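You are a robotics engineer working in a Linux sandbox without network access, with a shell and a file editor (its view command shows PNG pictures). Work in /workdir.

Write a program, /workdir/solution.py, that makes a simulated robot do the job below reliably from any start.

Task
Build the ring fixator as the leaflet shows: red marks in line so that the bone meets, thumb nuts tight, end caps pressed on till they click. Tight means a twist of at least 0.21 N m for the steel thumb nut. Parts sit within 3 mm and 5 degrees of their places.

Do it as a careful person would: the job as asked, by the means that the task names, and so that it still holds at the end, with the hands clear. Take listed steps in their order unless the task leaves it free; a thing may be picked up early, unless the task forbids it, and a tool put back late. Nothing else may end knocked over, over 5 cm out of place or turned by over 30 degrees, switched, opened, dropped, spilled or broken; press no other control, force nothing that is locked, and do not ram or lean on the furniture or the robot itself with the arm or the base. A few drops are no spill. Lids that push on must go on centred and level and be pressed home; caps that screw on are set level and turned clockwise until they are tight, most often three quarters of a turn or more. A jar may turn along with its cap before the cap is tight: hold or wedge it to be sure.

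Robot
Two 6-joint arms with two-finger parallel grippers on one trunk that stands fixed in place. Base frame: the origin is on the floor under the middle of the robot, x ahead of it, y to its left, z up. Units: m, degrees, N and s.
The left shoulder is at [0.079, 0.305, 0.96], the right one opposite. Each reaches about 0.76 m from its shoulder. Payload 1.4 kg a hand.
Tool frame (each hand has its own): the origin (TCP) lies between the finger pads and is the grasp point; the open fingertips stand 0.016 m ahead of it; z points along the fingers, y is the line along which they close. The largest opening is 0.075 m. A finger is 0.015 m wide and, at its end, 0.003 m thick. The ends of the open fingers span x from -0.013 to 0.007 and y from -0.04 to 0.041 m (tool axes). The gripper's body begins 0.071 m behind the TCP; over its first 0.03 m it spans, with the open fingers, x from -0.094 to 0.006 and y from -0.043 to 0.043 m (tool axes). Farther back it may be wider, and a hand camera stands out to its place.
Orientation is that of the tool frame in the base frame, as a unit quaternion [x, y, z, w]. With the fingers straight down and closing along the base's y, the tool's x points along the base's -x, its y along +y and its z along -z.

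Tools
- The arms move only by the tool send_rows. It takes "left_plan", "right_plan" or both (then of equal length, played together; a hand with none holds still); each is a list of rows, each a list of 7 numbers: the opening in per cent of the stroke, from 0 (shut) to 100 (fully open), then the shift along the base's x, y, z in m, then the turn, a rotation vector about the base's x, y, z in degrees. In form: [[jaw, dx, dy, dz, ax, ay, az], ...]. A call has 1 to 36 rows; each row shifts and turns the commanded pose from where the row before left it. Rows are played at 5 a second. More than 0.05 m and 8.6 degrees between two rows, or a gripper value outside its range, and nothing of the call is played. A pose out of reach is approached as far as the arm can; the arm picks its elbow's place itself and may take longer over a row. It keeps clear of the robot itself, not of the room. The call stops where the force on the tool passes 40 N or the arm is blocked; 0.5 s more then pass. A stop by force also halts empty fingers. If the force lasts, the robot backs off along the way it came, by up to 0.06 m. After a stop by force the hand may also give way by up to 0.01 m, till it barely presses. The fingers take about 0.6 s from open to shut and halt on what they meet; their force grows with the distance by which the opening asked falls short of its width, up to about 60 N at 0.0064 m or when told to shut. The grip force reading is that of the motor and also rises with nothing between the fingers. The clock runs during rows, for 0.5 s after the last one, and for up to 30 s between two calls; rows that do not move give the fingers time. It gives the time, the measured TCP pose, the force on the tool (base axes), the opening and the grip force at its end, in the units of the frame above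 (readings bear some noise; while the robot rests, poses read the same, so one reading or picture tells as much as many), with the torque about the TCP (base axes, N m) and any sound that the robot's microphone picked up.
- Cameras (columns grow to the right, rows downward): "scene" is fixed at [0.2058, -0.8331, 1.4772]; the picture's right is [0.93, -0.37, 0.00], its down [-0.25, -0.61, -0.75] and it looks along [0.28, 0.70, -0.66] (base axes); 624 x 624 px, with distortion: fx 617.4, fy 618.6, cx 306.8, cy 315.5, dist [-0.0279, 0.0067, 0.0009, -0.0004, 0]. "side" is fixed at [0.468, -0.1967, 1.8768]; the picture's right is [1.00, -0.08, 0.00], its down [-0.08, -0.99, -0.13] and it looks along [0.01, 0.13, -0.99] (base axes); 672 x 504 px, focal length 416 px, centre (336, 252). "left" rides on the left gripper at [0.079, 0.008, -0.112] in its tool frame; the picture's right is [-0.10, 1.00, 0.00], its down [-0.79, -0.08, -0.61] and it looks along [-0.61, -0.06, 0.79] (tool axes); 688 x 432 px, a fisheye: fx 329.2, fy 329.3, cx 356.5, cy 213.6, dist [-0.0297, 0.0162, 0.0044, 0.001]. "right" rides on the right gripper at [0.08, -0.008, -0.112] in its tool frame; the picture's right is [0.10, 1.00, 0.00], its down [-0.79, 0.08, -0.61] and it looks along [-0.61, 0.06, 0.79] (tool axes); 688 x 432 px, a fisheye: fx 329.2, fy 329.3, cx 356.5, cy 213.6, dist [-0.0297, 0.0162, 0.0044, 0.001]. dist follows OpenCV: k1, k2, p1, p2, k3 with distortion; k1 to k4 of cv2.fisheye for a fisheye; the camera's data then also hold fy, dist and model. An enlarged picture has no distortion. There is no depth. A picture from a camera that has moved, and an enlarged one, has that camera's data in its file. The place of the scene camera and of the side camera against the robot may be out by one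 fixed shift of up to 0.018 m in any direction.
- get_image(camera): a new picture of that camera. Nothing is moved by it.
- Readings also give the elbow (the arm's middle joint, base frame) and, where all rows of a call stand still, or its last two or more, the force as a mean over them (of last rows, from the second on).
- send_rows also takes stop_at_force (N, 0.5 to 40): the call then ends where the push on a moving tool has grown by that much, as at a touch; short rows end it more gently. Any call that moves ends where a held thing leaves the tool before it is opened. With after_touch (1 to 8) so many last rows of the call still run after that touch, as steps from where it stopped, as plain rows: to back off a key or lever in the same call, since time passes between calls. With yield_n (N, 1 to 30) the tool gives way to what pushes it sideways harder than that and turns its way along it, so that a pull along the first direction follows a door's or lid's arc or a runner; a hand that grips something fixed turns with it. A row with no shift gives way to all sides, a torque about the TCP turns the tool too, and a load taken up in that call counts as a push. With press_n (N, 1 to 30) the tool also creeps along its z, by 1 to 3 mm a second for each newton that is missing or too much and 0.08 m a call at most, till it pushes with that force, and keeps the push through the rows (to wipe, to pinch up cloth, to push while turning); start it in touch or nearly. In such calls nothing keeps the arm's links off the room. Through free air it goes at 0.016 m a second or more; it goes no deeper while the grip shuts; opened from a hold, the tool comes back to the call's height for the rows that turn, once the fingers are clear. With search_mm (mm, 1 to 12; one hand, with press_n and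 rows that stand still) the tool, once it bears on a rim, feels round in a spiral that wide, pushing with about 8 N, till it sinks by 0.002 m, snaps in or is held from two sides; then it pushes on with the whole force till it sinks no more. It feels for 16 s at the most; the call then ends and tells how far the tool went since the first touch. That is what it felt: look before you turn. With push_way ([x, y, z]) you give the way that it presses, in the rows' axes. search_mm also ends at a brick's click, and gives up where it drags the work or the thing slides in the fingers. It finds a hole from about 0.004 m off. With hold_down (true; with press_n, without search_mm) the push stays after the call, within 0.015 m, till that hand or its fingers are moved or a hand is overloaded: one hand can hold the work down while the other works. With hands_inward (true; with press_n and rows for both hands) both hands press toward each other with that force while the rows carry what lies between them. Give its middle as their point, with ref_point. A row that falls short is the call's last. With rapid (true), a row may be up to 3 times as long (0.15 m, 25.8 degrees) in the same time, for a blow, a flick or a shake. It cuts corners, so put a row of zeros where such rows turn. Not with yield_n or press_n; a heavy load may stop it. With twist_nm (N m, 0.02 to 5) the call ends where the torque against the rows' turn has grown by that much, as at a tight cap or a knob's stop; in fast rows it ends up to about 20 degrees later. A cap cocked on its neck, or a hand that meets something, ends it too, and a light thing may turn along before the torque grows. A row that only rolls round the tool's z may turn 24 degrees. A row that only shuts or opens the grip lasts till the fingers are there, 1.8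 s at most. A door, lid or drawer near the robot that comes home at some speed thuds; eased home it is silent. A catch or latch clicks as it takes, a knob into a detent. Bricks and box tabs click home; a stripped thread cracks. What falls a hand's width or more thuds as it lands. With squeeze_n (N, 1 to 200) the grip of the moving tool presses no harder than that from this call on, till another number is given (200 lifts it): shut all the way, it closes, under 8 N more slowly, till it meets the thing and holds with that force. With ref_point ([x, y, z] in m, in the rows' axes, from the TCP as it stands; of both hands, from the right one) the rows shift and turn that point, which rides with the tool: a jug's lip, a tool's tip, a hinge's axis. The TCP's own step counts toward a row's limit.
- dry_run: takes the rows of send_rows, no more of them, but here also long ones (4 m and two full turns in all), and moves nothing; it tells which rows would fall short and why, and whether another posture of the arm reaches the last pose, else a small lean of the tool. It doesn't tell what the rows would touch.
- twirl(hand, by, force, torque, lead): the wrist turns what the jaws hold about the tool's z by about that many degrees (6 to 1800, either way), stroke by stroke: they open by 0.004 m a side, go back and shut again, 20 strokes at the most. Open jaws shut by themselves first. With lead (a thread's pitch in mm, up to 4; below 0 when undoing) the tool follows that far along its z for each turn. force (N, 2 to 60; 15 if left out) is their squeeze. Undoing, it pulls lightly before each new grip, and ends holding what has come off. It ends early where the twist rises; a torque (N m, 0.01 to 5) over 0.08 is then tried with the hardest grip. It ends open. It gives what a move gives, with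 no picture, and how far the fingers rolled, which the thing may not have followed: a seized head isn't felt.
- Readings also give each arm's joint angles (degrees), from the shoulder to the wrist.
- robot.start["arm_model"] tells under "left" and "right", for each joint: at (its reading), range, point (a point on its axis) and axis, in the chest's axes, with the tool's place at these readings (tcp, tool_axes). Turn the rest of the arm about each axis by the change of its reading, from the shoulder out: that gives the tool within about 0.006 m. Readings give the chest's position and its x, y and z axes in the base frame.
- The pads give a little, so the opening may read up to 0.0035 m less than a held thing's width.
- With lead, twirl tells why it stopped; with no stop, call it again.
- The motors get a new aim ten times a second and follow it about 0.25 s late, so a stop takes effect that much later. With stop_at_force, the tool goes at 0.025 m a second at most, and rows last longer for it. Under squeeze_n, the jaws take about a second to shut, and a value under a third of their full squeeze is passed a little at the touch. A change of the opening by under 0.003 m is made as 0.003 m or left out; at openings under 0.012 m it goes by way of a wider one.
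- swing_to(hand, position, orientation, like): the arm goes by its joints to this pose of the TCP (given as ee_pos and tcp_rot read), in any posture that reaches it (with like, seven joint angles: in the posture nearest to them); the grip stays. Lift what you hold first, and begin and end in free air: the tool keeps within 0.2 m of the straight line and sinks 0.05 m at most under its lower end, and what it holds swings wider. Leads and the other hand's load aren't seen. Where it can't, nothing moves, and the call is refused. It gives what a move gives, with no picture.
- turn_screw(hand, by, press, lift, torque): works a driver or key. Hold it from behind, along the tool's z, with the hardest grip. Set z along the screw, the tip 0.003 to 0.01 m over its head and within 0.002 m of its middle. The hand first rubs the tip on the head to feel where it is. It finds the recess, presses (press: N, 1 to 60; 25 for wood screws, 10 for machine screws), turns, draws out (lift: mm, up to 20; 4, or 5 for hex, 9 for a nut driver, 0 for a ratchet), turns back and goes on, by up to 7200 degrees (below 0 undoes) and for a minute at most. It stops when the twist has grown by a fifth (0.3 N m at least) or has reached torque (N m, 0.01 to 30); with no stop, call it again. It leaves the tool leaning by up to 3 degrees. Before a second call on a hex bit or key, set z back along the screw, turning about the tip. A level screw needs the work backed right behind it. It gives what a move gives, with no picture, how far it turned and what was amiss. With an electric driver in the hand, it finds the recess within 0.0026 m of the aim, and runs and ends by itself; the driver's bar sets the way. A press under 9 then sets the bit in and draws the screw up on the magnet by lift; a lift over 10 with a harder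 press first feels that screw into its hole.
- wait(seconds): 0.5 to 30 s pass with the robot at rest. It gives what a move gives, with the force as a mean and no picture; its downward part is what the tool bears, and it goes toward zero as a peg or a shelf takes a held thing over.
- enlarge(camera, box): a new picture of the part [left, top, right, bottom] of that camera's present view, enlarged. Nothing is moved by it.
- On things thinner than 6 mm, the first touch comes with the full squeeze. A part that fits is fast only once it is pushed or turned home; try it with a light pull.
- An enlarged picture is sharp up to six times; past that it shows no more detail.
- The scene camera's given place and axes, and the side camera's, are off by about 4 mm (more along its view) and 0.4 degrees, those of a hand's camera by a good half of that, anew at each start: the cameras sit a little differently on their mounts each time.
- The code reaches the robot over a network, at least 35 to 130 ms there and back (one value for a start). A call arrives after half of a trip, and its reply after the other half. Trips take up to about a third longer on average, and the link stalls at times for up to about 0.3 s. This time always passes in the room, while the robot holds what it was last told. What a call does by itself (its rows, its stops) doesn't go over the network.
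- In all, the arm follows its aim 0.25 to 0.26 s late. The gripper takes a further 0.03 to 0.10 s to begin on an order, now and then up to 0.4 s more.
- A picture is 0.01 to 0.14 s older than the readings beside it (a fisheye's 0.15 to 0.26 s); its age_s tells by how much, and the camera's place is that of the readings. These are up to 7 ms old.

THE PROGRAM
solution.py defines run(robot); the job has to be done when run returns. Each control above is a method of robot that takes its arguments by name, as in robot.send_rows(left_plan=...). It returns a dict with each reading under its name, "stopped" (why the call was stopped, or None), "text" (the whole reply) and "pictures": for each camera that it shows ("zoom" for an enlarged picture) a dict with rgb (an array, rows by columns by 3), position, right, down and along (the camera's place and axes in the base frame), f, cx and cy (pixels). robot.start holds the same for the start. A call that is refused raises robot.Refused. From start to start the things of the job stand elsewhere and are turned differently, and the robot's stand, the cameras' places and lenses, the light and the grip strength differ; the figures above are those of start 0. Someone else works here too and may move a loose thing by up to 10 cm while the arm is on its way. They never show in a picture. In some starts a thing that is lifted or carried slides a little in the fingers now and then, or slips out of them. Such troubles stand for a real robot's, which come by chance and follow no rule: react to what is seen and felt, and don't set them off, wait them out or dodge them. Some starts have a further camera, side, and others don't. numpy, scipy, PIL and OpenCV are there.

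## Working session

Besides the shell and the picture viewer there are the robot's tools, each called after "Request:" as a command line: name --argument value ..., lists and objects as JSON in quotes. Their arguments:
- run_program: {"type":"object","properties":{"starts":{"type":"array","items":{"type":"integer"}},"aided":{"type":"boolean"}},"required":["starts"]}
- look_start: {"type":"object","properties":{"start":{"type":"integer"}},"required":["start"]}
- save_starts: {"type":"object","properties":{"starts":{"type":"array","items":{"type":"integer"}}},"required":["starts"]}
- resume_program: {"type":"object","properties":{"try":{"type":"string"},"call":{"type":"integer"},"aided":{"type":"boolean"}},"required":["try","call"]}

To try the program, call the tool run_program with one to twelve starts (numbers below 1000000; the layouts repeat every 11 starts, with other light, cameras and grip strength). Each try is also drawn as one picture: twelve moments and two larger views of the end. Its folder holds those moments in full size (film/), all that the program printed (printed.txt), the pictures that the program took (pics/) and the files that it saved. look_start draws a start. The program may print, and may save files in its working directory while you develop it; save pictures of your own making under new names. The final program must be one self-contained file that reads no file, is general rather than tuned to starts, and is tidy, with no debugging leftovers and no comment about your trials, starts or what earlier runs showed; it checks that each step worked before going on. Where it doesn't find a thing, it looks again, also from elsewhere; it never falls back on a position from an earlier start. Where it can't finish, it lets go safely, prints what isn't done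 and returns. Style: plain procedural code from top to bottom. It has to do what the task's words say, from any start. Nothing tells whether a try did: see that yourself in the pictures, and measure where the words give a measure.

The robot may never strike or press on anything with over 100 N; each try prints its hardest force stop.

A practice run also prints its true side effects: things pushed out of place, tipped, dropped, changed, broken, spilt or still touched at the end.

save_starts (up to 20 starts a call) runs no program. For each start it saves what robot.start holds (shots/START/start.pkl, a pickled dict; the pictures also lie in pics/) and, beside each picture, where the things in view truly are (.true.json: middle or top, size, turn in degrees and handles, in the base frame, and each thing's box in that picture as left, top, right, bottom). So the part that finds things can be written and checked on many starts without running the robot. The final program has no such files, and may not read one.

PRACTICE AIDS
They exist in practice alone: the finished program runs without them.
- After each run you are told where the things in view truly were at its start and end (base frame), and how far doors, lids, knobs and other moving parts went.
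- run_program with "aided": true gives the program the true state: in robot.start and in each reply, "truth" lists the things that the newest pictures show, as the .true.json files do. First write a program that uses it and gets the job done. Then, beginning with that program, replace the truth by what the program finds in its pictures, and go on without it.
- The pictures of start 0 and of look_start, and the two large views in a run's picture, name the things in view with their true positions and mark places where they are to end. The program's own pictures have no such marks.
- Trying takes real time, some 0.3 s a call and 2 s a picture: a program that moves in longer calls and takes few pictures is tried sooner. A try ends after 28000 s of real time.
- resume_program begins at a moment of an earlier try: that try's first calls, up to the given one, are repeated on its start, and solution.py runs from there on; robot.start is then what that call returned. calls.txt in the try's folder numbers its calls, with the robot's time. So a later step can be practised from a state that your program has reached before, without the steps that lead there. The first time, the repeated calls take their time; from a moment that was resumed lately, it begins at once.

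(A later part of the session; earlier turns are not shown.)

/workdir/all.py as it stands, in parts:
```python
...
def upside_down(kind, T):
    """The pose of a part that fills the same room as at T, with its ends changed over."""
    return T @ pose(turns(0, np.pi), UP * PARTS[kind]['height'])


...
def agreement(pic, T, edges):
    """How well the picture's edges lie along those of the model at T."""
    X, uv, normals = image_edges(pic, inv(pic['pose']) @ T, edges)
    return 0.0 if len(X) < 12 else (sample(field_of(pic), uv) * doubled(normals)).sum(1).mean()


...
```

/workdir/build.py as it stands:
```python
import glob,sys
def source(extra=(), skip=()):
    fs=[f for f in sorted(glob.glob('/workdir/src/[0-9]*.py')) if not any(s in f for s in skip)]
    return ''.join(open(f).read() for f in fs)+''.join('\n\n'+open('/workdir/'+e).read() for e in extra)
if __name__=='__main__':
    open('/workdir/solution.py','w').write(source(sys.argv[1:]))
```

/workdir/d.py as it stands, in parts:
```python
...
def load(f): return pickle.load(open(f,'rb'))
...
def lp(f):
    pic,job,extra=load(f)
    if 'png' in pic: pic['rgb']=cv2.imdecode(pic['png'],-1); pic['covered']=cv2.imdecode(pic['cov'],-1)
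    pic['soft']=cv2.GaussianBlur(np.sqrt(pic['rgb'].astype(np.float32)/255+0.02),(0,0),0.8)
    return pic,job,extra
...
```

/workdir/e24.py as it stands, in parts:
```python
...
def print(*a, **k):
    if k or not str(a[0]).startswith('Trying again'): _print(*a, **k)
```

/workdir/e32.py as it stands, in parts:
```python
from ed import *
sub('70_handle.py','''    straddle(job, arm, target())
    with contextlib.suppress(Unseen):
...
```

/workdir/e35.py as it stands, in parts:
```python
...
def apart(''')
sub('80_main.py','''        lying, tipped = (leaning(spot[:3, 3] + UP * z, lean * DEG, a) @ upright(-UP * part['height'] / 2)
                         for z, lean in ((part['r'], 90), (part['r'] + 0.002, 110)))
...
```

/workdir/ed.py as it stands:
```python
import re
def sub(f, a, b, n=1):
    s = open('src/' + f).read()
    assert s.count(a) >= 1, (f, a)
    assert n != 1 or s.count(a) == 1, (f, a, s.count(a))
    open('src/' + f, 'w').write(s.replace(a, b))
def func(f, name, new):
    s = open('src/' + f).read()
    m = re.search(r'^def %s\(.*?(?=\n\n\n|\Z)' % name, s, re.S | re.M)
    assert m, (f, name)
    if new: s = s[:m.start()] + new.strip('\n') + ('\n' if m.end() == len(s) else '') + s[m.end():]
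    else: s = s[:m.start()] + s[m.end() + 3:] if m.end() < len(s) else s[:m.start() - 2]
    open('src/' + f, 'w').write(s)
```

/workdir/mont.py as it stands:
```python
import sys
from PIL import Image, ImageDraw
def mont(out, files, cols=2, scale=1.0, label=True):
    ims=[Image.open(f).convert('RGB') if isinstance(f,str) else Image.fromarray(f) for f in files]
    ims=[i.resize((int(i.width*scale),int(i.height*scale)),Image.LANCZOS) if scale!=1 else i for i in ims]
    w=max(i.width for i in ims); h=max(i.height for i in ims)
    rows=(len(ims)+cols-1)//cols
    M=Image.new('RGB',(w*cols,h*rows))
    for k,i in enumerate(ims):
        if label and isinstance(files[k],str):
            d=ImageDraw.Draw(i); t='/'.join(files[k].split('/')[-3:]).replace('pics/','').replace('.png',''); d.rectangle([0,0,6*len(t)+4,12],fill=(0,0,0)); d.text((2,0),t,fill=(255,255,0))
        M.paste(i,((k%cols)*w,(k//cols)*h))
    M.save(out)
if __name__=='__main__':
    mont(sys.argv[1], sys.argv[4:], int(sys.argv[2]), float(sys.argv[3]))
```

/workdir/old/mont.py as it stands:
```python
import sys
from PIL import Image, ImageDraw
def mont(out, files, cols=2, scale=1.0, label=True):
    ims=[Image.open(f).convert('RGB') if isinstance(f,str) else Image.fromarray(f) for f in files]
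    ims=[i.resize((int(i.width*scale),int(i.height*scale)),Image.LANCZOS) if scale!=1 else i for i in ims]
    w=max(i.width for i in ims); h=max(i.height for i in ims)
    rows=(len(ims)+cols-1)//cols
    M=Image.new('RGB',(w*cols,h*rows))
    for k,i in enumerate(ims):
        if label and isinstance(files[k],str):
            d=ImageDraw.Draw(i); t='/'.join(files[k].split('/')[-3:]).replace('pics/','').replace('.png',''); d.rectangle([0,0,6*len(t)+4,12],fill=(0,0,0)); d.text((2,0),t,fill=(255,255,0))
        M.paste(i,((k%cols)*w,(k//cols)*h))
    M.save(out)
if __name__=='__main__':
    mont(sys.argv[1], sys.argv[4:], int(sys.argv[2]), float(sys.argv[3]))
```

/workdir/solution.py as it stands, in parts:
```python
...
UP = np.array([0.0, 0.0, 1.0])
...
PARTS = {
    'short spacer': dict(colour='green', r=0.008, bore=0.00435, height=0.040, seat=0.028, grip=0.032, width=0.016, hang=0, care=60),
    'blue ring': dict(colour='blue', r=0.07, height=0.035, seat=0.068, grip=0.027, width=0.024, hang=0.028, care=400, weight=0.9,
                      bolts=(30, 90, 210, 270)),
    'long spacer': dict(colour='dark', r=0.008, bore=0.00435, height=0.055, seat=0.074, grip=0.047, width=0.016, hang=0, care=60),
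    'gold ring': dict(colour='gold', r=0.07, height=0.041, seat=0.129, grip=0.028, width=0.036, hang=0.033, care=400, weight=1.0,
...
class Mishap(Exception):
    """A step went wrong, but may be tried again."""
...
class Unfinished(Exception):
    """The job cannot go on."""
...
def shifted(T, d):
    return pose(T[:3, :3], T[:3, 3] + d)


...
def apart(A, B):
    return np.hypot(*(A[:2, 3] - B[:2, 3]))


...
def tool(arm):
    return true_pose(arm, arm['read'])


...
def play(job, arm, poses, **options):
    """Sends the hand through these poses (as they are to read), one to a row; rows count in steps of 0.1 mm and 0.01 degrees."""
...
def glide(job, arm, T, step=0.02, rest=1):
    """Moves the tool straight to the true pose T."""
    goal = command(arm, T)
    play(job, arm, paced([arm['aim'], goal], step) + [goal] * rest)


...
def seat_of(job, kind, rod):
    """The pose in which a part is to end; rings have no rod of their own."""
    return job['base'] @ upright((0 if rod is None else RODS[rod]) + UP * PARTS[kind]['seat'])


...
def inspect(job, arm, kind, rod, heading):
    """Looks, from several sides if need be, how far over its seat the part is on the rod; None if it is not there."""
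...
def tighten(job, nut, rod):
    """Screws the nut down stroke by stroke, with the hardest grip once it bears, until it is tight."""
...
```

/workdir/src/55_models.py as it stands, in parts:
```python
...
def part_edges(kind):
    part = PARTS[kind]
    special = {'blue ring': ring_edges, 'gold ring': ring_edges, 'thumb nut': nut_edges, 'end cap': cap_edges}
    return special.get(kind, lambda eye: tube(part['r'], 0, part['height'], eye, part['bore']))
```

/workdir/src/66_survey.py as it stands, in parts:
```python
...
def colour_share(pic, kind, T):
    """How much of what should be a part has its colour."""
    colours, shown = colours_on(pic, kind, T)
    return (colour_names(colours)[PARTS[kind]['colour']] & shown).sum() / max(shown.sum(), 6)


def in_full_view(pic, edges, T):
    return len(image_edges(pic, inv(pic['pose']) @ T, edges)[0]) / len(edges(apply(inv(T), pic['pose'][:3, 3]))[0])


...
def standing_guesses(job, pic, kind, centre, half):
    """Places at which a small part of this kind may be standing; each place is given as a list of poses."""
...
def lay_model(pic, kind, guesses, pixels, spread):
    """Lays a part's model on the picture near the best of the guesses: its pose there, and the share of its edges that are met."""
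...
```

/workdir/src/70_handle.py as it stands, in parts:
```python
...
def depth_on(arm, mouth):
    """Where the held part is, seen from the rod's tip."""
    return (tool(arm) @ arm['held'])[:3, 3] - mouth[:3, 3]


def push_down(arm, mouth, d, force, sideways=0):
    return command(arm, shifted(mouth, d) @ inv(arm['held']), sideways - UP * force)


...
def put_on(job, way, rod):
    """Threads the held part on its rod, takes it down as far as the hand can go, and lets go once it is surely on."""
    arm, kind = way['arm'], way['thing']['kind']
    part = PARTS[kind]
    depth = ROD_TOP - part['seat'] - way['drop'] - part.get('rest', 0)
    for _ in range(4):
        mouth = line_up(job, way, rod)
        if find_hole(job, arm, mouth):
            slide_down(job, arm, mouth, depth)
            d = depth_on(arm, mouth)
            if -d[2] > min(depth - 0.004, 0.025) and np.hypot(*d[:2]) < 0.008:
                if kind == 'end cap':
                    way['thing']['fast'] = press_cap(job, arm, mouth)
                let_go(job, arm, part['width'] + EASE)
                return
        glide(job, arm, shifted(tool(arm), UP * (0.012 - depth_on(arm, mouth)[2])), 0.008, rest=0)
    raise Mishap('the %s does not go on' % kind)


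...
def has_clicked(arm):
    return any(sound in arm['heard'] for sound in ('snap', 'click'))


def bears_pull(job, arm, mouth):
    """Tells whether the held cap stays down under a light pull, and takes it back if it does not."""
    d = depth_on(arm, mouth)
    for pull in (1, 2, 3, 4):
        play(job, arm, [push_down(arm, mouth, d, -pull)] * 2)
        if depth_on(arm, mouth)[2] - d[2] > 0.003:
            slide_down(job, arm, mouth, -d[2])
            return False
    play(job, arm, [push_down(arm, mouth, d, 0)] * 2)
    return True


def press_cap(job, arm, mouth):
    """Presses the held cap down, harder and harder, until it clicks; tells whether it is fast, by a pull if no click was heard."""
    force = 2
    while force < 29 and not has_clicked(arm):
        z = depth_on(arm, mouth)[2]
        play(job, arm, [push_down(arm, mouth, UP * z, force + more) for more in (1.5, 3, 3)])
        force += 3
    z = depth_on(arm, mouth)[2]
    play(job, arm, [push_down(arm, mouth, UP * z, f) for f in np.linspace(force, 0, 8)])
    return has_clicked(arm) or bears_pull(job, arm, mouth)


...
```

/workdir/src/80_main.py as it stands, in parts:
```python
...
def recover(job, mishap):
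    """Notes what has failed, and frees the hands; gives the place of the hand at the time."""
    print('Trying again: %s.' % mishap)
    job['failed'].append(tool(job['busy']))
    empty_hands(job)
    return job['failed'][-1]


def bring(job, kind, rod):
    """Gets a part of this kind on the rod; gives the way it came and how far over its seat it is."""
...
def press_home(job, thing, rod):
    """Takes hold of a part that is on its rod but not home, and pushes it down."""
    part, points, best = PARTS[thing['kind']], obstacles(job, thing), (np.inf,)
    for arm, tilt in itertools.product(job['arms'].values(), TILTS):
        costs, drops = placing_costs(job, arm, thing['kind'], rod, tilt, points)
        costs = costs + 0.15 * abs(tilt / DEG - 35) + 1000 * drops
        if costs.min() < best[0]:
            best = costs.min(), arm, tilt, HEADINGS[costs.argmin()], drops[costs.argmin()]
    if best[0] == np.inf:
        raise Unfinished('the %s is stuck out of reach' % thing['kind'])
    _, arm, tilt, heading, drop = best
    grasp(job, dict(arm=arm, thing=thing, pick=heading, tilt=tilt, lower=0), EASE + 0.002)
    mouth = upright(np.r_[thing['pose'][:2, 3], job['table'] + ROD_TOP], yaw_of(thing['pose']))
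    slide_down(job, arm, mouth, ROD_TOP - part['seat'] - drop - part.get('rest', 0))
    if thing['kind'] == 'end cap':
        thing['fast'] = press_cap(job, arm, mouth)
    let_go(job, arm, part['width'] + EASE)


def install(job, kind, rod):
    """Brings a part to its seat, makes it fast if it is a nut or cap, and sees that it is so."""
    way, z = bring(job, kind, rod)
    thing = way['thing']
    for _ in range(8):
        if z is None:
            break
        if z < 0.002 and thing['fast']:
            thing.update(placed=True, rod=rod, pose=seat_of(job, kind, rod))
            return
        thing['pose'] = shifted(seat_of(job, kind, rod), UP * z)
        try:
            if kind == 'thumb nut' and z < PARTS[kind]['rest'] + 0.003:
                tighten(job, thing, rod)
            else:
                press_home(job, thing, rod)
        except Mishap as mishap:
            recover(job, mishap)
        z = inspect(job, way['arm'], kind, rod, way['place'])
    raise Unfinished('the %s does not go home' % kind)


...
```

```bash
cd /workdir; sed -n '/checkpoint end_cap0/,/checkpoint end_cap1/p' runs/041_start108/trace.txt | cut -c1-200; cat src/40_move.py; python3 - <<'E'
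import pickle
L=pickle.load(open('runs/041_start108/log.pkl','rb'))
for n,name,kw,r in L[1054:1080]:
    if name=='send_rows': print(n,r['right_ee_pos'],r['right_force'],r['right_opening'],r.get('stopped'),[ [round(x*1000,1) for x in row[1:4]] for row in kw['right_plan']][:4])
E
```

```text
[1041 1737s] checkpoint end_cap0
[1041 1737s] pick end cap right [ 0.5114 -0.4837  0.7477] tilt/pick/place/drop/cost [ 40. -93.  30.   0.  -1.]
[1043 1743s]  locate 0.98 [-1.7 -0.1  1.1] colour 0.96
[1048 1751s]  locate 0.98 [0.6 1.1 1.2] colour 1.00
[1051 1756s]  picked F [-1.  0.  0.] Tq [ 0.01 -0.05  0.02] op 12.9
[1053 1762s]  hold 0.98 [0.8 0.3 0.9] mm [-0.6  0.5  0. ] deg op 12.9
[1057 1768s]  hold 0.97 [0.  0.1 0.1] mm [-0.1 -0.  -0. ] deg op 12.9
[1058 1768s]  frame 0.63 [ 0.2 -0.6 -0.4]
[1058 1768s]  lined up [0.6 0.  4.6] mm [-0.5  0.2  0.1] deg
[1059 1770s]  hole True rubs 0 [-2.1 -0.8 -5.7]
[1060 1771s]  slid [-1.2 -0.6 -8.8] of 9.0 F [0.1 0.8 0.2] Tq [0.   0.01 0.  ] op 12.9
[1065 1778s]  slid [ 6.6  5.  -7.9] of 8.8 F [-0.7 -0.6 -0.8] Tq [ 0.02 -0.02  0.01] op 12.9
[1065 1778s] PULL loose False (False, [(np.float64(1.9), 0.2), (np.float64(14.2), 1.2), (np.float64(7.0), 0.4), (np.float64(3.3), 0.2), (np.float64(1.0), -0.8)])
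[1074 1789s] STOPPED: stopped in row 3 (right hand): the arm was blocked; the commanded pose is now the measured one
[1074 1789s] !! Mishap in play: the right arm was stopped (stopped in row 3 (right hand): the arm was blocked; the commanded pose is now the measured one)
[1074 1789s] >> recover
[1074 1789s] >> empty_hands
[1074 1789s] >> put_aside
[1074 1789s] >> set_down
[1076 1795s]  hold 0.97 [0.  0.9 0.6] mm [ 2.6 -0.2 -0. ] deg op 12.5
[1078 1799s]  unsettled [8.2 5.1 2.2] [ 0.6  -0.26 -1.27  0.34 -0.86  1.5 ]
[1081 1803s]  slid [-8.  -5.4  0.6] of 4.0 F [-4.2  7.  20.8] Tq [-0.04  0.12 -0.05] op 12.5
[1086 1813s]  frame 0.66 [-0.5  0.  -0.6]
[1087 1813s]  height 0.23 None colour 0.00
[1089 1816s]  frame 0.64 [-0.6 -0.5 -0.6]
[1090 1816s]  height 0.12 None colour 0.00
[1092 1819s]  frame 0.54 [-0.5 -0.1  0.1]
[1093 1819s]  height 0.09 None colour 0.00
[1095 1823s]  frame 0.69 [-0.9 -0.7 -0.3]
[1096 1823s]  height 0.11 None colour 0.00
[1098 1827s]  frame 0.63 [-0.1 -0.5  0.1]
[1099 1827s]  height 0.28 None colour 0.12
[1099 1827s] >> look_again
[1101 1832s] spot [ 0.4    -0.48    0.7597] [('end cap', 0.93)]
[1103 1837s] spot [ 0.4    -0.48    0.7597] [('end cap', 0.97), ('end cap', 0.94)]
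[1103 1837s] surveyed True [('end cap', [0.622, -0.471, 0.748]), ('end cap', [0.569, -0.478, 0.748]), ('end cap', [0.39, -0.482, 0.748])]
[1103 1837s] pick end cap right [ 0.6215 -0.4709  0.7477] tilt/pick/place/drop/cost [ 45. -45.   3.   0.  -0.]
[1105 1843s]  locate 0.97 [-1.3  1.4  1.8] colour 0.96
[1108 1850s]  unsettled [ 0.6 -2.   0.9] [-0.06  0.51 -0.47  0.17  0.16 -0.08]
[1112 1856s]  locate 0.98 [-0.6 -0.7  0.5] colour 1.00
[1114 1858s]  picked F [-0.6  0.3 -0.8] Tq [-0.02  0.    0.02] op 12.9
[1116 1863s]  hold 0.96 [0.8 0.7 0.3] mm [-0. -1.  0.] deg op 12.9
[1120 1869s]  hold 0.96 [ 0.1 -0.1 -0. ] mm [-0.1  0.1 -0. ] deg op 12.9
[1121 1869s]  frame 0.64 [ 0.1 -1.1 -0.2]
[1124 1876s]  unsettled [ 0.3 -2.1 -2.3] [-0.14 -0.06 -0.2   0.22 -0.03  0.08]
[1125 1876s]  hold 0.96 [-0.  0.  0.] mm [ 0.   0.1 -0. ] deg op 12.9
[1126 1876s]  frame 0.66 [-0.1 -0.5 -0.1]
[1129 1880s]  hold 0.98 [-0.  0.  0.] mm [-0.1  0.  -0. ] deg op 12.9
[1130 1880s]  frame 0.65 [-0.3 -0.4 -0.4]
[1130 1880s]  lined up [-0.6 -0.6  3.4] mm [-0.1 -0.  -0.1] deg
[1131 1882s]  hole True rubs 0 [-1.5 -0.6 -8.9]
[1131 1882s]  slid [-1.5 -0.6 -8.9] of 9.0 F [0.5 0.7 1.9] Tq [0.01 0.   0.02] op 12.9
[1135 1887s]  slid [-1.3 -0.1 -8.7] of 8.9 F [1.  0.8 1.2] Tq [0.01 0.03 0.03] op 12.9
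[1135 1887s] PULL loose False (False, [(np.float64(2.5), -1.0), (np.float64(4.2), -0.6), (np.float64(1.3), -0.1), (np.float64(0.2), 1.2)])
[1141 1895s] HEARD: snap
[1142 1897s]  cap True force 20 [  0.1  -1.7 -11.4] F [-4.2 -2.   0.9] Tq [ 0.    0.03 -0.03] op 12.9
[1147 1902s] PULL fast True (True, [(np.float64(1.7), -3.1), (np.float64(2.0), -1.1), (np.float64(2.3), -3.6), (np.float64(2.5), -5.4), (np.float64(1.4), 0.5)])
[1152 1907s]  frame 0.53 [-0.3 -0.1  0.2]
[1153 1907s]  height 0.99 -0.0 colour 1.00
[1153 1907s] checkpoint end_cap1


# ---------------------------------------------------------------- moving

def play(job, arm, poses, **options):
    """Sends the hand through these poses (as they are to read), one to a row; rows count in steps of 0.1 mm and 0.01 degrees."""
    rows, aims, job['busy'] = [], [arm['aim']], arm
    for T in poses:
        shift, turn = T[:3, 3] - aims[-1][:3, 3], logr(T[:3, :3] @ aims[-1][:3, :3].T) / DEG
        n = 1 + int(max(np.linalg.norm(shift) / 0.048, np.linalg.norm(turn) / 8.4))
        shift, turn = (shift / n).round(4), (turn / n).round(2)
        for _ in range(n):
            rows.append(np.r_[np.clip(100 * arm['jaw'] / STROKE, 0, 100), shift, turn].tolist())
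            aims.append(pose(rotv(turn * DEG) @ aims[-1][:3, :3], aims[-1][:3, 3] + shift))
    lag = arm['read'][:3, 3] - arm['aim'][:3, 3]
    for T in poses[:-1]:
        if np.linalg.norm(T[:3, 3] - poses[-1][:3, 3]) > 0.008:
            follow_slack(arm, shifted(T, lag))
    for i in range(0, len(rows), 36):
        reply = take_readings(job, job['robot'].send_rows(**{arm['hand'] + '_plan': rows[i:i + 36]}, **options))
        stopped = reply['stopped'] or any('out of reach' in key for key in reply) and 'out of reach'
        arm.update(aim=aims[:i + 37][-1], heard=arm['heard'] + str(reply.get('heard', '')))
        if stopped:
            arm.update(aim=arm['read'], rests=0)
        if arm['load'] is not None and arm['opening'] < PARTS[arm['load']['kind']]['width'] / 3:
            arm.update(held=None, load=None)
            raise Mishap('the part has slipped out of the fingers')
        if stopped:
            raise Mishap('the %s arm was stopped (%s)' % (arm['hand'], stopped))


def between(A, B, k):
    return pose(rotv(k * logr(B[:3, :3] @ A[:3, :3].T)) @ A[:3, :3], A[:3, 3] + k * (B[:3, 3] - A[:3, 3]))


def paced(path, step):
    """The path cut into rows of at most that length, gentler at both ends."""
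    gaps = [max(np.linalg.norm(B[:3, 3] - A[:3, 3]) / step, np.linalg.norm(logr(B[:3, :3] @ A[:3, :3].T)) / (7.5 * DEG), 1e-6)
            for A, B in zip(path, path[1:])]
    along = np.r_[0, np.cumsum(gaps)]
    sizes = np.ones(1) if along[-1] < 0.5 else np.r_[0.5, np.ones(int(np.ceil(max(along[-1] - 1, 0)))), 0.5]
    marks = np.interp(np.cumsum(sizes) / sizes.sum() * along[-1], along, np.arange(len(path)))
    return [between(path[i], path[i + 1], m - i) for m in marks for i in [min(int(m), len(path) - 2)]]


def working_point(arm):
    return GRIP_POINT if arm['held'] is None else arm['held'][:3, 3]


def jacobian(arm, q):
    """How the working point shifts, and how the tool turns, with each joint."""
    T, points, axes = chain(arm, q)
    return np.cross(axes, apply(T, working_point(arm)) - points).T, axes.T


def command(arm, T, force=np.zeros(3)):
    """What to ask for, so that the tool comes to the true pose T, or, held up there, pushes its load with that force."""
    q = ik(arm, read_for(arm, T))
    weight = 0 if arm['load'] is None else PARTS[arm['load']['kind']].get('weight', 0.1)
    return fk(arm, q + arm['trim'] + (force + weight * UP) @ jacobian(arm, q)[0] / STIFFNESS)


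def glide(job, arm, T, step=0.02, rest=1):
    """Moves the tool straight to the true pose T."""
    goal = command(arm, T)
    play(job, arm, paced([arm['aim'], goal], step) + [goal] * rest)


def approach(job, arm, T):
    """Comes down to the true pose T, always from the same side, so that the joints' play and friction come out alike each time."""
    aside = np.cross(UP, unit((T[:3, 3] - arm['root']) * [1, 1, 0])) * arm['side']
    goal = command(dict(arm, slack=arm['side']), T)
    steps = [shifted(goal, s * aside + z * UP) for s, z in ((0.0035, 0.008), (0.002, 0.006), (0.0007, 0.004), (0, 0.002), (0, 0))]
    play(job, arm, paced([arm['aim'], steps[0]], 0.012) + steps)


def settle(job, arm, T, across, along, tries=4):
    """Approaches T, and trims the command until the tool rests there, within these bounds sideways and in height."""
    for _ in range(tries):
        approach(job, arm, T)
        off = apply(T, working_point(arm)) - apply(tool(arm), working_point(arm))
        if np.hypot(*off[:2]) < across and abs(off[2]) < along:
            return True
        shifts, turning = jacobian(arm, ik(arm, arm['read']))
        J = np.vstack([shifts, 0.08 * turning])
        wanted = J @ arm['trim'] + 0.8 * np.r_[off, 0.08 * logr(T[:3, :3] @ tool(arm)[:3, :3].T)]
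        arm['trim'] = lsq_linear(np.vstack([J, 0.02 * np.eye(6)]), np.r_[wanted, np.zeros(6)], (-TRIM_LIMIT, TRIM_LIMIT), 'bvls').x
    return False


def straddle(job, arm, T):
    """Lines the open fingers up over a part, and lowers them round it to the true pose T."""
    settle(job, arm, shifted(T, UP * 0.025), 0.002, 0.004, 3)
    settle(job, arm, T, 0.001, 0.001)
    if np.linalg.norm(apply(T, GRIP_POINT) - apply(tool(arm), GRIP_POINT)) > 0.005:
        raise Mishap('the fingers do not get round the part')


def set_jaw(job, arm, width, rows=3, **options):
    arm['jaw'] = width
    play(job, arm, [arm['aim']] * rows, **options)


def reachable(arm, T):
    """The commanded pose T, drawn in as far as the arm needs."""
    inward = unit((arm['root'] - T[:3, 3]) * [1, 1, 0])
    for _ in range(80):
        q = ik(arm, T)
        if q[2] > JOINT_RANGE[0, 2] + 3 * DEG and q[3] < JOINT_RANGE[1, 3]:
            break
        T = shifted(T, 0.002 * inward)
    return fk(arm, np.clip(q, *JOINT_RANGE))


def headroom(job, arm, T):
    """How far the tool has to rise from T for the hand and its load to pass over the rods."""
    load = [] if arm['load'] is None else blocks_of(arm['load']['kind'], arm['held'])
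    return max(0, job['table'] + ROD_TOP + 0.022 - apply(T, np.vstack(gripper_blocks(OPEN) + CAMERA_BLOCKS + load))[:, 2].min())


def go_over(job, arm, T, rest):
    """Takes the tool up, across and down to the true pose T."""
    goal = reachable(arm, command(arm, T))
    up, down = ([reachable(arm, shifted(P, UP * z)) for z in np.linspace(0, headroom(job, arm, true_pose(arm, P)), 7)]
                for P in (arm['aim'], goal))
    qa, qb = ik(arm, up[-1]), ik(arm, down[-1])
    across = []
    for k in np.linspace(0, 1, 25):
        P = fk(arm, qa + k * (qb - qa))
        across.append(reachable(arm, shifted(P, UP * max(0, (1 - k) * up[-1][2, 3] + k * down[-1][2, 3] - P[2, 3]))))
    play(job, arm, paced([arm['aim']] + up[1:] + across + down[::-1], 0.035) + [goal] * rest)
    if rest and arm['load'] is None:
        # A stop leaves the commanded pose in doubt; it is where the free hand comes to rest on average.
        arm['rests'] += 1
        arm['aim'] = between(arm['aim'], arm['read'], 1 / arm['rests'])


def park(job, arm):
    heading = arm['side'] * 70 * DEG
    T = grip_pose(arm['root'] + polar(0.3, heading, 0.03), heading, 15 * DEG)
    if np.linalg.norm(tool(arm)[:3, 3] - T[:3, 3]) > 0.05:
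        go_over(job, arm, T, 0)


def travel(job, arm, T, rest=2):
    """Goes over to T once the other arm is out of the way."""
    park(job, job['arms']['left' if arm['hand'] == 'right' else 'right'])
    go_over(job, arm, T, rest)
1055 [0.5904, 0.0011, 0.9423] [1.9, 1.3, 0.5] 0.0129 None [[0.4, -0.9, 2.9], [0.8, -1.8, 5.7], [0.3, -0.8, 2.8], [0.0, -0.0, 0.0]]
1056 [0.5895, 0.0011, 0.9438] [2.8, 2.0, 0.6] 0.0129 None [[0.5, -1.4, 4.7], [0.6, -1.4, 4.6], [-0.0, -0.0, 0.0], [-0.8, 1.3, -2.0]]
1059 [0.5883, -0.0002, 0.9334] [0.6, 1.2, 0.1] 0.0129 None [[0.3, -0.7, -2.8], [0.1, -0.0, -2.0], [-1.9, -1.1, -5.6], [-2.0, -1.1, -4.6]]
1060 [0.5888, 0.0001, 0.9303] [0.1, 0.8, 0.2] 0.0129 None [[2.1, 1.3, 3.6], [-0.0, 0.0, -0.8], [-0.0, 0.0, -0.9], [-0.0, 0.0, -0.8]]
1061 [0.5894, 0.0004, 0.9322] [-1.1, -0.1, 0.2] 0.0129 None [[5.8, 3.4, 12.6], [0.0, 0.0, 0.0]]
1062 [0.5948, 0.0024, 0.9445] [4.6, 2.5, 1.2] 0.0129 None [[3.1, 1.9, 7.9], [-0.0, -0.0, 0.0]]
1063 [0.597, 0.0044, 0.9373] [0.6, 0.3, 0.4] 0.0129 None [[-1.5, -2.1, -9.8], [-0.0, 0.0, -3.5], [-0.0, 0.0, -3.5], [-0.0, 0.1, -3.5]]
1064 [0.5965, 0.005, 0.9336] [0.9, 1.5, 0.2] 0.0129 None [[-0.7, 1.1, 5.2], [0.0, 0.0, -1.7], [0.0, 0.0, -1.8], [0.0, 0.1, -1.7]]
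1065 [0.5963, 0.0056, 0.9313] [-0.7, -0.6, -0.8] 0.0129 None [[0.0, -0.1, 2.4], [0.0, 0.0, -0.8], [0.0, 0.1, -0.8], [0.0, -0.0, -0.8]]
1066 [0.5961, 0.0038, 0.9272] [2.4, 2.5, 2.3] 0.0129 None [[-14.8, -9.2, -20.9], [-5.5, -3.2, -10.9], [-0.0, -0.0, 0.0]]
1067 [0.596, 0.003, 0.9226] [3.9, 1.5, 6.7] 0.0129 None [[-5.5, -4.3, -14.7], [-6.1, -3.5, -10.3], [0.0, -0.0, 0.0]]
1068 [0.5947, 0.0029, 0.9202] [0.3, 0.4, 7.7] 0.0129 None [[-7.0, -3.2, -14.5], [-6.4, -3.7, -9.7], [-0.0, -0.0, 0.0]]
1069 [0.594, 0.0033, 0.9188] [0.3, 0.6, 11.8] 0.0129 None [[-7.1, -3.8, -11.7], [-6.9, -3.9, -9.0], [0.0, -0.0, 0.0]]
1070 [0.5942, 0.0029, 0.9174] [-1.0, 0.9, 14.7] 0.0129 None [[-7.2, -4.1, -10.0], [-7.2, -4.2, -8.4], [-0.0, 0.0, 0.0]]
1071 [0.5925, 0.0027, 0.9142] [1.0, 1.5, 18.3] 0.0129 None [[-7.2, -4.9, -9.3], [-7.5, -4.3, -7.7], [0.0, 0.0, 0.0]]
1072 [0.5922, 0.0028, 0.9128] [1.1, 1.2, 22.0] 0.0129 None [[-8.6, -4.1, -10.4], [-7.7, -4.4, -6.9], [-0.0, -0.0, -0.0]]
1073 [0.5913, 0.0026, 0.9079] [0.4, 1.2, 25.0] 0.0125 None [[-7.8, -5.3, -8.0], [-7.9, -4.5, -6.2], [-0.0, -0.0, 0.0]]
1074 [0.6019, 0.0088, 0.9302] [-3.3, -2.0, -1.0] 0.0125 stopped in row 3 (right hand): the arm was blocked; the commanded pose is now the measured one [[-9.5, -5.1, -10.5], [-8.1, -4.6, -5.5], [0.0, 0.0, -0.0]]
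1075 [0.3874, -0.4772, 0.7621] [-1.6, 0.9, 4.8] 0.0125 None [[0.0, -0.0, 16.8], [2.0, -15.5, 16.6], [2.8, -31.3, -0.4], [0.8, -31.2, -0.5]]
1077 [0.3872, -0.4771, 0.76] [-3.0, 3.1, 11.3] 0.0125 None [[-0.8, -1.3, -4.5], [-0.9, -1.4, -4.5], [0.0, 0.0, 0.0], [0.7, 1.4, -2.0]]
1078 [0.3876, -0.4766, 0.7596] [-4.4, 3.4, 13.6] 0.0125 None [[2.1, -0.4, 4.9], [2.2, -0.5, 4.9], [-0.0, 0.0, 0.0], [0.7, 1.4, -2.0]]
1079 [0.3874, -0.4776, 0.759] [-3.3, 7.5, 21.2] 0.0125 None [[-4.4, -2.8, -3.6], [0.0, 0.0, -1.4], [0.0, 0.0, -1.4], [0.0, 0.0, -1.4]]
1080 [0.3874, -0.4777, 0.7589] [-4.4, 6.4, 19.7] 0.0125 None [[-2.1, 1.9, 1.0], [0.0, -0.0, -1.2], [0.0, -0.0, -1.2], [0.0, -0.0, -1.3]]
```

```bash
cd /workdir; cat > ed1.py <<'E'
from ed import *
func('70_handle.py','bears_pull','''def bears_pull(job, arm, mouth):
    """Tells whether the held cap stays down under a light pull."""
    d = depth_on(arm, mouth)
    for pull in (1, 2, 3, 4, 0):
        play(job, arm, [push_down(arm, mouth, d, -pull)] * 2)
        if depth_on(arm, mouth)[2] - d[2] > 0.003:
            glide(job, arm, tool(arm))
            return False
    return True
''')
sub('70_handle.py','''until it clicks; tells whether it is fast, by a pull if no click was heard."""''','''until it clicks; if no click is heard, it has to bear a pull."""''')
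sub('70_handle.py','''    return has_clicked(arm) or bears_pull(job, arm, mouth)
''','''    if not has_clicked(arm) and not bears_pull(job, arm, mouth):
        raise Mishap('the end cap does not click home')
    arm['load']['fast'] = True
''')
sub('70_handle.py',"way['thing']['fast'] = press_cap(job, arm, mouth)","press_cap(job, arm, mouth)")
sub('80_main.py',"thing['fast'] = press_cap(job, arm, mouth)","press_cap(job, arm, mouth)")
sub('80_main.py','''    way, z = bring(job, kind, rod)
    thing = way['thing']
    for _ in range(8):
        if z is None:
            break
        if z < 0.002''','''    z = None
    for _ in range(8):
        if z is None:
            way, z = bring(job, kind, rod)
        thing = way['thing']
        if z < 0.002''')
E
python3 ed1.py; sed -n '/^def widest_swing/,$p' src/70_handle.py; sed -n '/^def install/,/^def build/p' src/80_main.py; python3 build.py; python3 lint.py | tail -3; awk 'length>150' solution.py | wc -l
```

```text
def widest_swing(job, nut, rod):
    """The arm, its tilt and the first and last heading for the longest stroke round this nut."""
    p, points, best = apply(seat_of(job, 'thumb nut', rod), UP * NUT_GRIP), obstacles(job, nut), (0,)
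    for arm, tilt in itertools.product(job['arms'].values(), TILTS):
        free = lowest_grip(job, p, tilt, PARTS['thumb nut']['width'] + GAPE, points) <= p[2]
        free &= reach(job, arm, p, p + UP * 0.045, tilt) > 9 * DEG
        ends = np.flatnonzero(np.diff(np.r_[0, free & (np.abs(HEADINGS) < 125 * DEG), 0])).reshape(-1, 2)
        for i, j in ends:
            worth = HEADINGS[j - 1] - HEADINGS[i] - 0.5 * abs(tilt - 35 * DEG)
            if worth > best[0]:
                best = worth, arm, tilt, HEADINGS[j - 1] - 2 * DEG, HEADINGS[i] + 2 * DEG
    if best[0] < 20 * DEG:
        raise Unfinished('there is no room to turn the thumb nut')
    return best[1:]


def swing(job, arm, p, tilt, first, last, push=0.0, rest=0):
    """Turns the hand about the upright line through p, from one heading to the other."""
    headings = np.linspace(first, last, int(abs(last - first) / (8 * DEG)) + 2)[1:].tolist() + [last] * rest
    play(job, arm, [command(arm, grip_pose(p, heading, tilt), -UP * push) for heading in headings])


def stroke(job, arm, p, tilt, first, last, bears):
    """Turns the gripped nut, in small steps once it bears, until the twist is high enough; gives the heading reached and the twists felt."""
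    heading, twists = first, [0, 0]
    while heading > last + DEG and np.median(twists[-3:]) < AIM_NM:
        bears = bears or twists[-1] > SEATED_NM
        step = 4 * DEG if bears else (first - last) / np.ceil((first - last) / (45 * DEG))
        swing(job, arm, p, tilt, heading, max(heading - step, last), 1.5, 3 * bears)
        heading = max(heading - step, last)
        twists.append(arm['torque'][2])
    return heading, twists


def tighten(job, nut, rod):
    """Screws the nut down stroke by stroke, with the hardest grip once it bears, until it is tight."""
    part = PARTS['thumb nut']
    arm, tilt, first, last = widest_swing(job, nut, rod)
    arm['jaw'] = part['width'] + GAPE
    p, lowest = apply(nut['pose'], UP * NUT_GRIP), job['table'] + part['seat'] + NUT_GRIP
    travel(job, arm, grip_pose(p + UP * 0.035, first, tilt))
    straddle(job, arm, grip_pose(p, first, tilt))
    peaks, bears = [0], False
    for _ in range(int(9 * 2 * np.pi / (first - last)) + 6):
        set_jaw(job, arm, 0, 1, squeeze_n=200 if bears else 50)
        if abs(arm['opening'] + 0.0015 - part['width']) > 0.004:
            raise Mishap('the fingers did not close on the thumb nut')
        heading, twists = stroke(job, arm, p, tilt, first, last, bears)
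        peaks.append(max(np.median(twists[i:i + 3]) for i in range(len(twists) - 2)))
        if peaks[-1] >= AIM_NM or min(peaks[-3:]) >= TIGHT_NM:
            nut['fast'] = True
            let_go(job, arm, part['width'] + GAPE)
            return
        bears = max(peaks[-1], twists[-1]) > SEATED_NM
        arm['jaw'] = part['width'] + GAPE
        swing(job, arm, p, tilt, heading, heading, rest=2)
        p[2] = max(p[2] - PITCH * (first - last) / (2 * np.pi), lowest)
        swing(job, arm, p, tilt, heading, first, rest=1)
    raise Mishap('the thumb nut does not get tight')
def install(job, kind, rod):
    """Brings a part to its seat, makes it fast if it is a nut or cap, and sees that it is so."""
    z = None
    for _ in range(8):
        if z is None:
            way, z = bring(job, kind, rod)
        thing = way['thing']
        if z < 0.002 and thing['fast']:
            thing.update(placed=True, rod=rod, pose=seat_of(job, kind, rod))
            return
        thing['pose'] = shifted(seat_of(job, kind, rod), UP * z)
        try:
            if kind == 'thumb nut' and z < PARTS[kind]['rest'] + 0.003:
                tighten(job, thing, rod)
            else:
                press_home(job, thing, rod)
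        except Mishap as mishap:
            recover(job, mishap)
        z = inspect(job, way['arm'], kind, rod, way['place'])
    raise Unfinished('the %s does not go home' % kind)


def build(job, steps):
unused local others in way_to_stand
unused globals ['run']
longest line 147 lines 1933
0
```

```bash
cd /workdir; cat > ed1.py <<'E'
from ed import *
func('80_main.py','install','''def install(job, kind, rod):
    """Brings a part to its seat, makes it fast if it is a nut or cap, and sees that it is so."""
    way, z = bring(job, kind, rod)
    for _ in range(8):
        thing = way['thing']
        if z < 0.002 and thing['fast']:
            thing.update(placed=True, rod=rod, pose=seat_of(job, kind, rod))
            return
        thing['pose'] = shifted(seat_of(job, kind, rod), UP * z)
        try:
            if kind == 'thumb nut' and z < PARTS[kind]['rest'] + 0.003:
                tighten(job, thing, rod)
            else:
                press_home(job, thing, rod)
        except Mishap as mishap:
            recover(job, mishap)
        if apart(thing['pose'], job['base']) > 0.08:
            way, z = bring(job, kind, rod)
        elif (z := inspect(job, way['arm'], kind, rod, way['place'])) is None:
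            break
    raise Unfinished('the %s does not go home' % kind)
''')
E
python3 ed1.py; python3 build.py; python3 lint.py | tail -2; python3 -c "import ast;ast.parse(open('/workdir/solution.py').read())"; cp solution.py old/solution_v9.py; rm -rf old/src_v9; cp -r src old/src_v9; diff old/solution_v8.py solution.py
```

```text
unused globals ['run']
longest line 147 lines 1934
833,835c833,836
<     if eye[2] < 0.005 - 0.06 * np.linalg.norm(eye):
<         parts.append(unhidden(knurl(0.0135, 0.005), eye, 0.0078, 0, 0.005))
<     return join(parts + [tube(0.0078, 0, 0.005, eye * [1, 1, 0] + UP * min(eye[2], 0.005), 0.00316)])
---
>     if eye[2] < -0.1 * np.linalg.norm(eye):
>         return join(parts + [unhidden(knurl(0.0135, 0.005), eye, 0.0078, 0, 0.005), flanks(0.0078, 0, 0.005, 8, eye),
>                              circle(0.0078, 0, 60), circle(0.0043, 0, 36)])
>     return join(parts + [tube(0.0078, 0, 0.005, eye * [1, 1, 0] + UP * min(eye[2], 0.005), 0.0043)])
1118c1119,1120
<         X = polar((part['r'] + part['bore']) / 2, toward + np.linspace(-1.5, 1.5, 12), part['height'] - 0.003 * (kind == 'end cap'))
---
>         r, z = (0.006, 0) if T[2, 2] < -0.5 else ((part['r'] + part['bore']) / 2, part['height'] - 0.003 * (kind == 'end cap'))
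>         X = polar(r, toward + np.linspace(-1.5, 1.5, 12), z)
1210a1213,1215
>     def merit(fitted):
>         return fitted[1] + 2 * agreement(pic, fitted[0], part_edges(kind))
> 
1215,1217c1220,1222
<     if turned[1] > found[1] + 0.04:
<         found = max(found, lay_model(pic, kind, [upside_down(kind, turned[0])], pixels, spread), key=lambda fitted: fitted[1])
<     return turned if turned[1] > found[1] + 0.04 else found
---
>     if merit(turned) > merit(found) + 0.07:
>         found = max(found, lay_model(pic, kind, [upside_down(kind, turned[0])], pixels, spread), key=merit)
>     return turned if merit(turned) > merit(found) + 0.07 else found
1453c1458
<     arm.update(held=held, load=thing)
---
>     arm.update(held=held, load=thing, heard='')
1594c1599
<                     way['thing']['fast'] = press_cap(job, arm, mouth)
---
>                     press_cap(job, arm, mouth)
1628a1634,1648
> def has_clicked(arm):
>     return any(sound in arm['heard'] for sound in ('snap', 'click'))
> 
> 
> def bears_pull(job, arm, mouth):
>     """Tells whether the held cap stays down under a light pull."""
>     d = depth_on(arm, mouth)
>     for pull in (1, 2, 3, 4, 0):
>         play(job, arm, [push_down(arm, mouth, d, -pull)] * 2)
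>         if depth_on(arm, mouth)[2] - d[2] > 0.003:
>             glide(job, arm, tool(arm))
>             return False
>     return True
> 
> 
1630,1632c1650,1652
<     """Presses the held cap down, harder and harder, until it clicks."""
<     force, arm['heard'] = 2, ''
<     while force < 32 and not any(sound in arm['heard'] for sound in ('snap', 'click')):
---
>     """Presses the held cap down, harder and harder, until it clicks; if no click is heard, it has to bear a pull."""
>     force = 2
>     while force < 29 and not has_clicked(arm):
1638c1658,1660
<     return any(sound in arm['heard'] for sound in ('snap', 'click'))
---
>     if not has_clicked(arm) and not bears_pull(job, arm, mouth):
>         raise Mishap('the end cap does not click home')
>     arm['load']['fast'] = True
1863c1885
<         thing['fast'] = press_cap(job, arm, mouth)
---
>         press_cap(job, arm, mouth)
1870d1891
<     thing = way['thing']
1872,1873c1893
<         if z is None:
<             break
---
>         thing = way['thing']
1885c1905,1908
<         z = inspect(job, way['arm'], kind, rod, way['place'])
---
>         if apart(thing['pose'], job['base']) > 0.08:
>             way, z = bring(job, kind, rod)
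>         elif (z := inspect(job, way['arm'], kind, rod, way['place'])) is None:
>             break
```

```bash
cd /workdir; cat > t100.py <<'E'
from d import *
import sys
fs=[f for r in sorted(glob.glob('runs/03[349]_*')) for f in sorted(glob.glob(r+'/p_*_spot.pkl'))[:9] if int(f.split('p_')[-1][:4])<125]
fs=fs[int(sys.argv[1])::2]; gaps={'thumb nut':[],'end cap':[]}
for f in fs:
    pic,job,ex=lp(f)
    for kind in gaps:
        for poses in standing_guesses(job,pic,kind,ex['centre'],0.16):
            a=lay_model(pic,kind,poses,12,0.002)
            if a[1]<0.72 or colour_share(pic,kind,a[0])<0.6: continue
            b=lay_model(pic,kind,[upside_down(kind,a[0])],12,0.002); e=part_edges(kind)
            g=b[1]-a[1]+2*(agreement(pic,b[0],e)-agreement(pic,a[0],e)); gaps[kind].append(g)
            if g>-0.05: print(f,kind,round(g,2),round(a[1],2),round(b[1],2),round(in_full_view(pic,e,a[0]),2),a[0][:3,3],flush=True)
for k,v in gaps.items(): print(k,len(v),np.percentile(v,[0,5,50,95,100]))
E
(timeout 560 python3 t100.py 0 > tmp/a0.txt 2>&1 &) ; timeout 560 python3 t100.py 1; sleep 5; cat tmp/a0.txt
```

```text
thumb nut 68 [-1.119  -0.9257 -0.7764 -0.5835 -0.4913]
end cap 101 [-0.5021 -0.3201 -0.2504 -0.1582 -0.0939]
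thumb nut 72 [-1.2071 -0.837  -0.7576 -0.5058 -0.4523]
end cap 97 [-0.4643 -0.3831 -0.2389 -0.1332 -0.0888]
```

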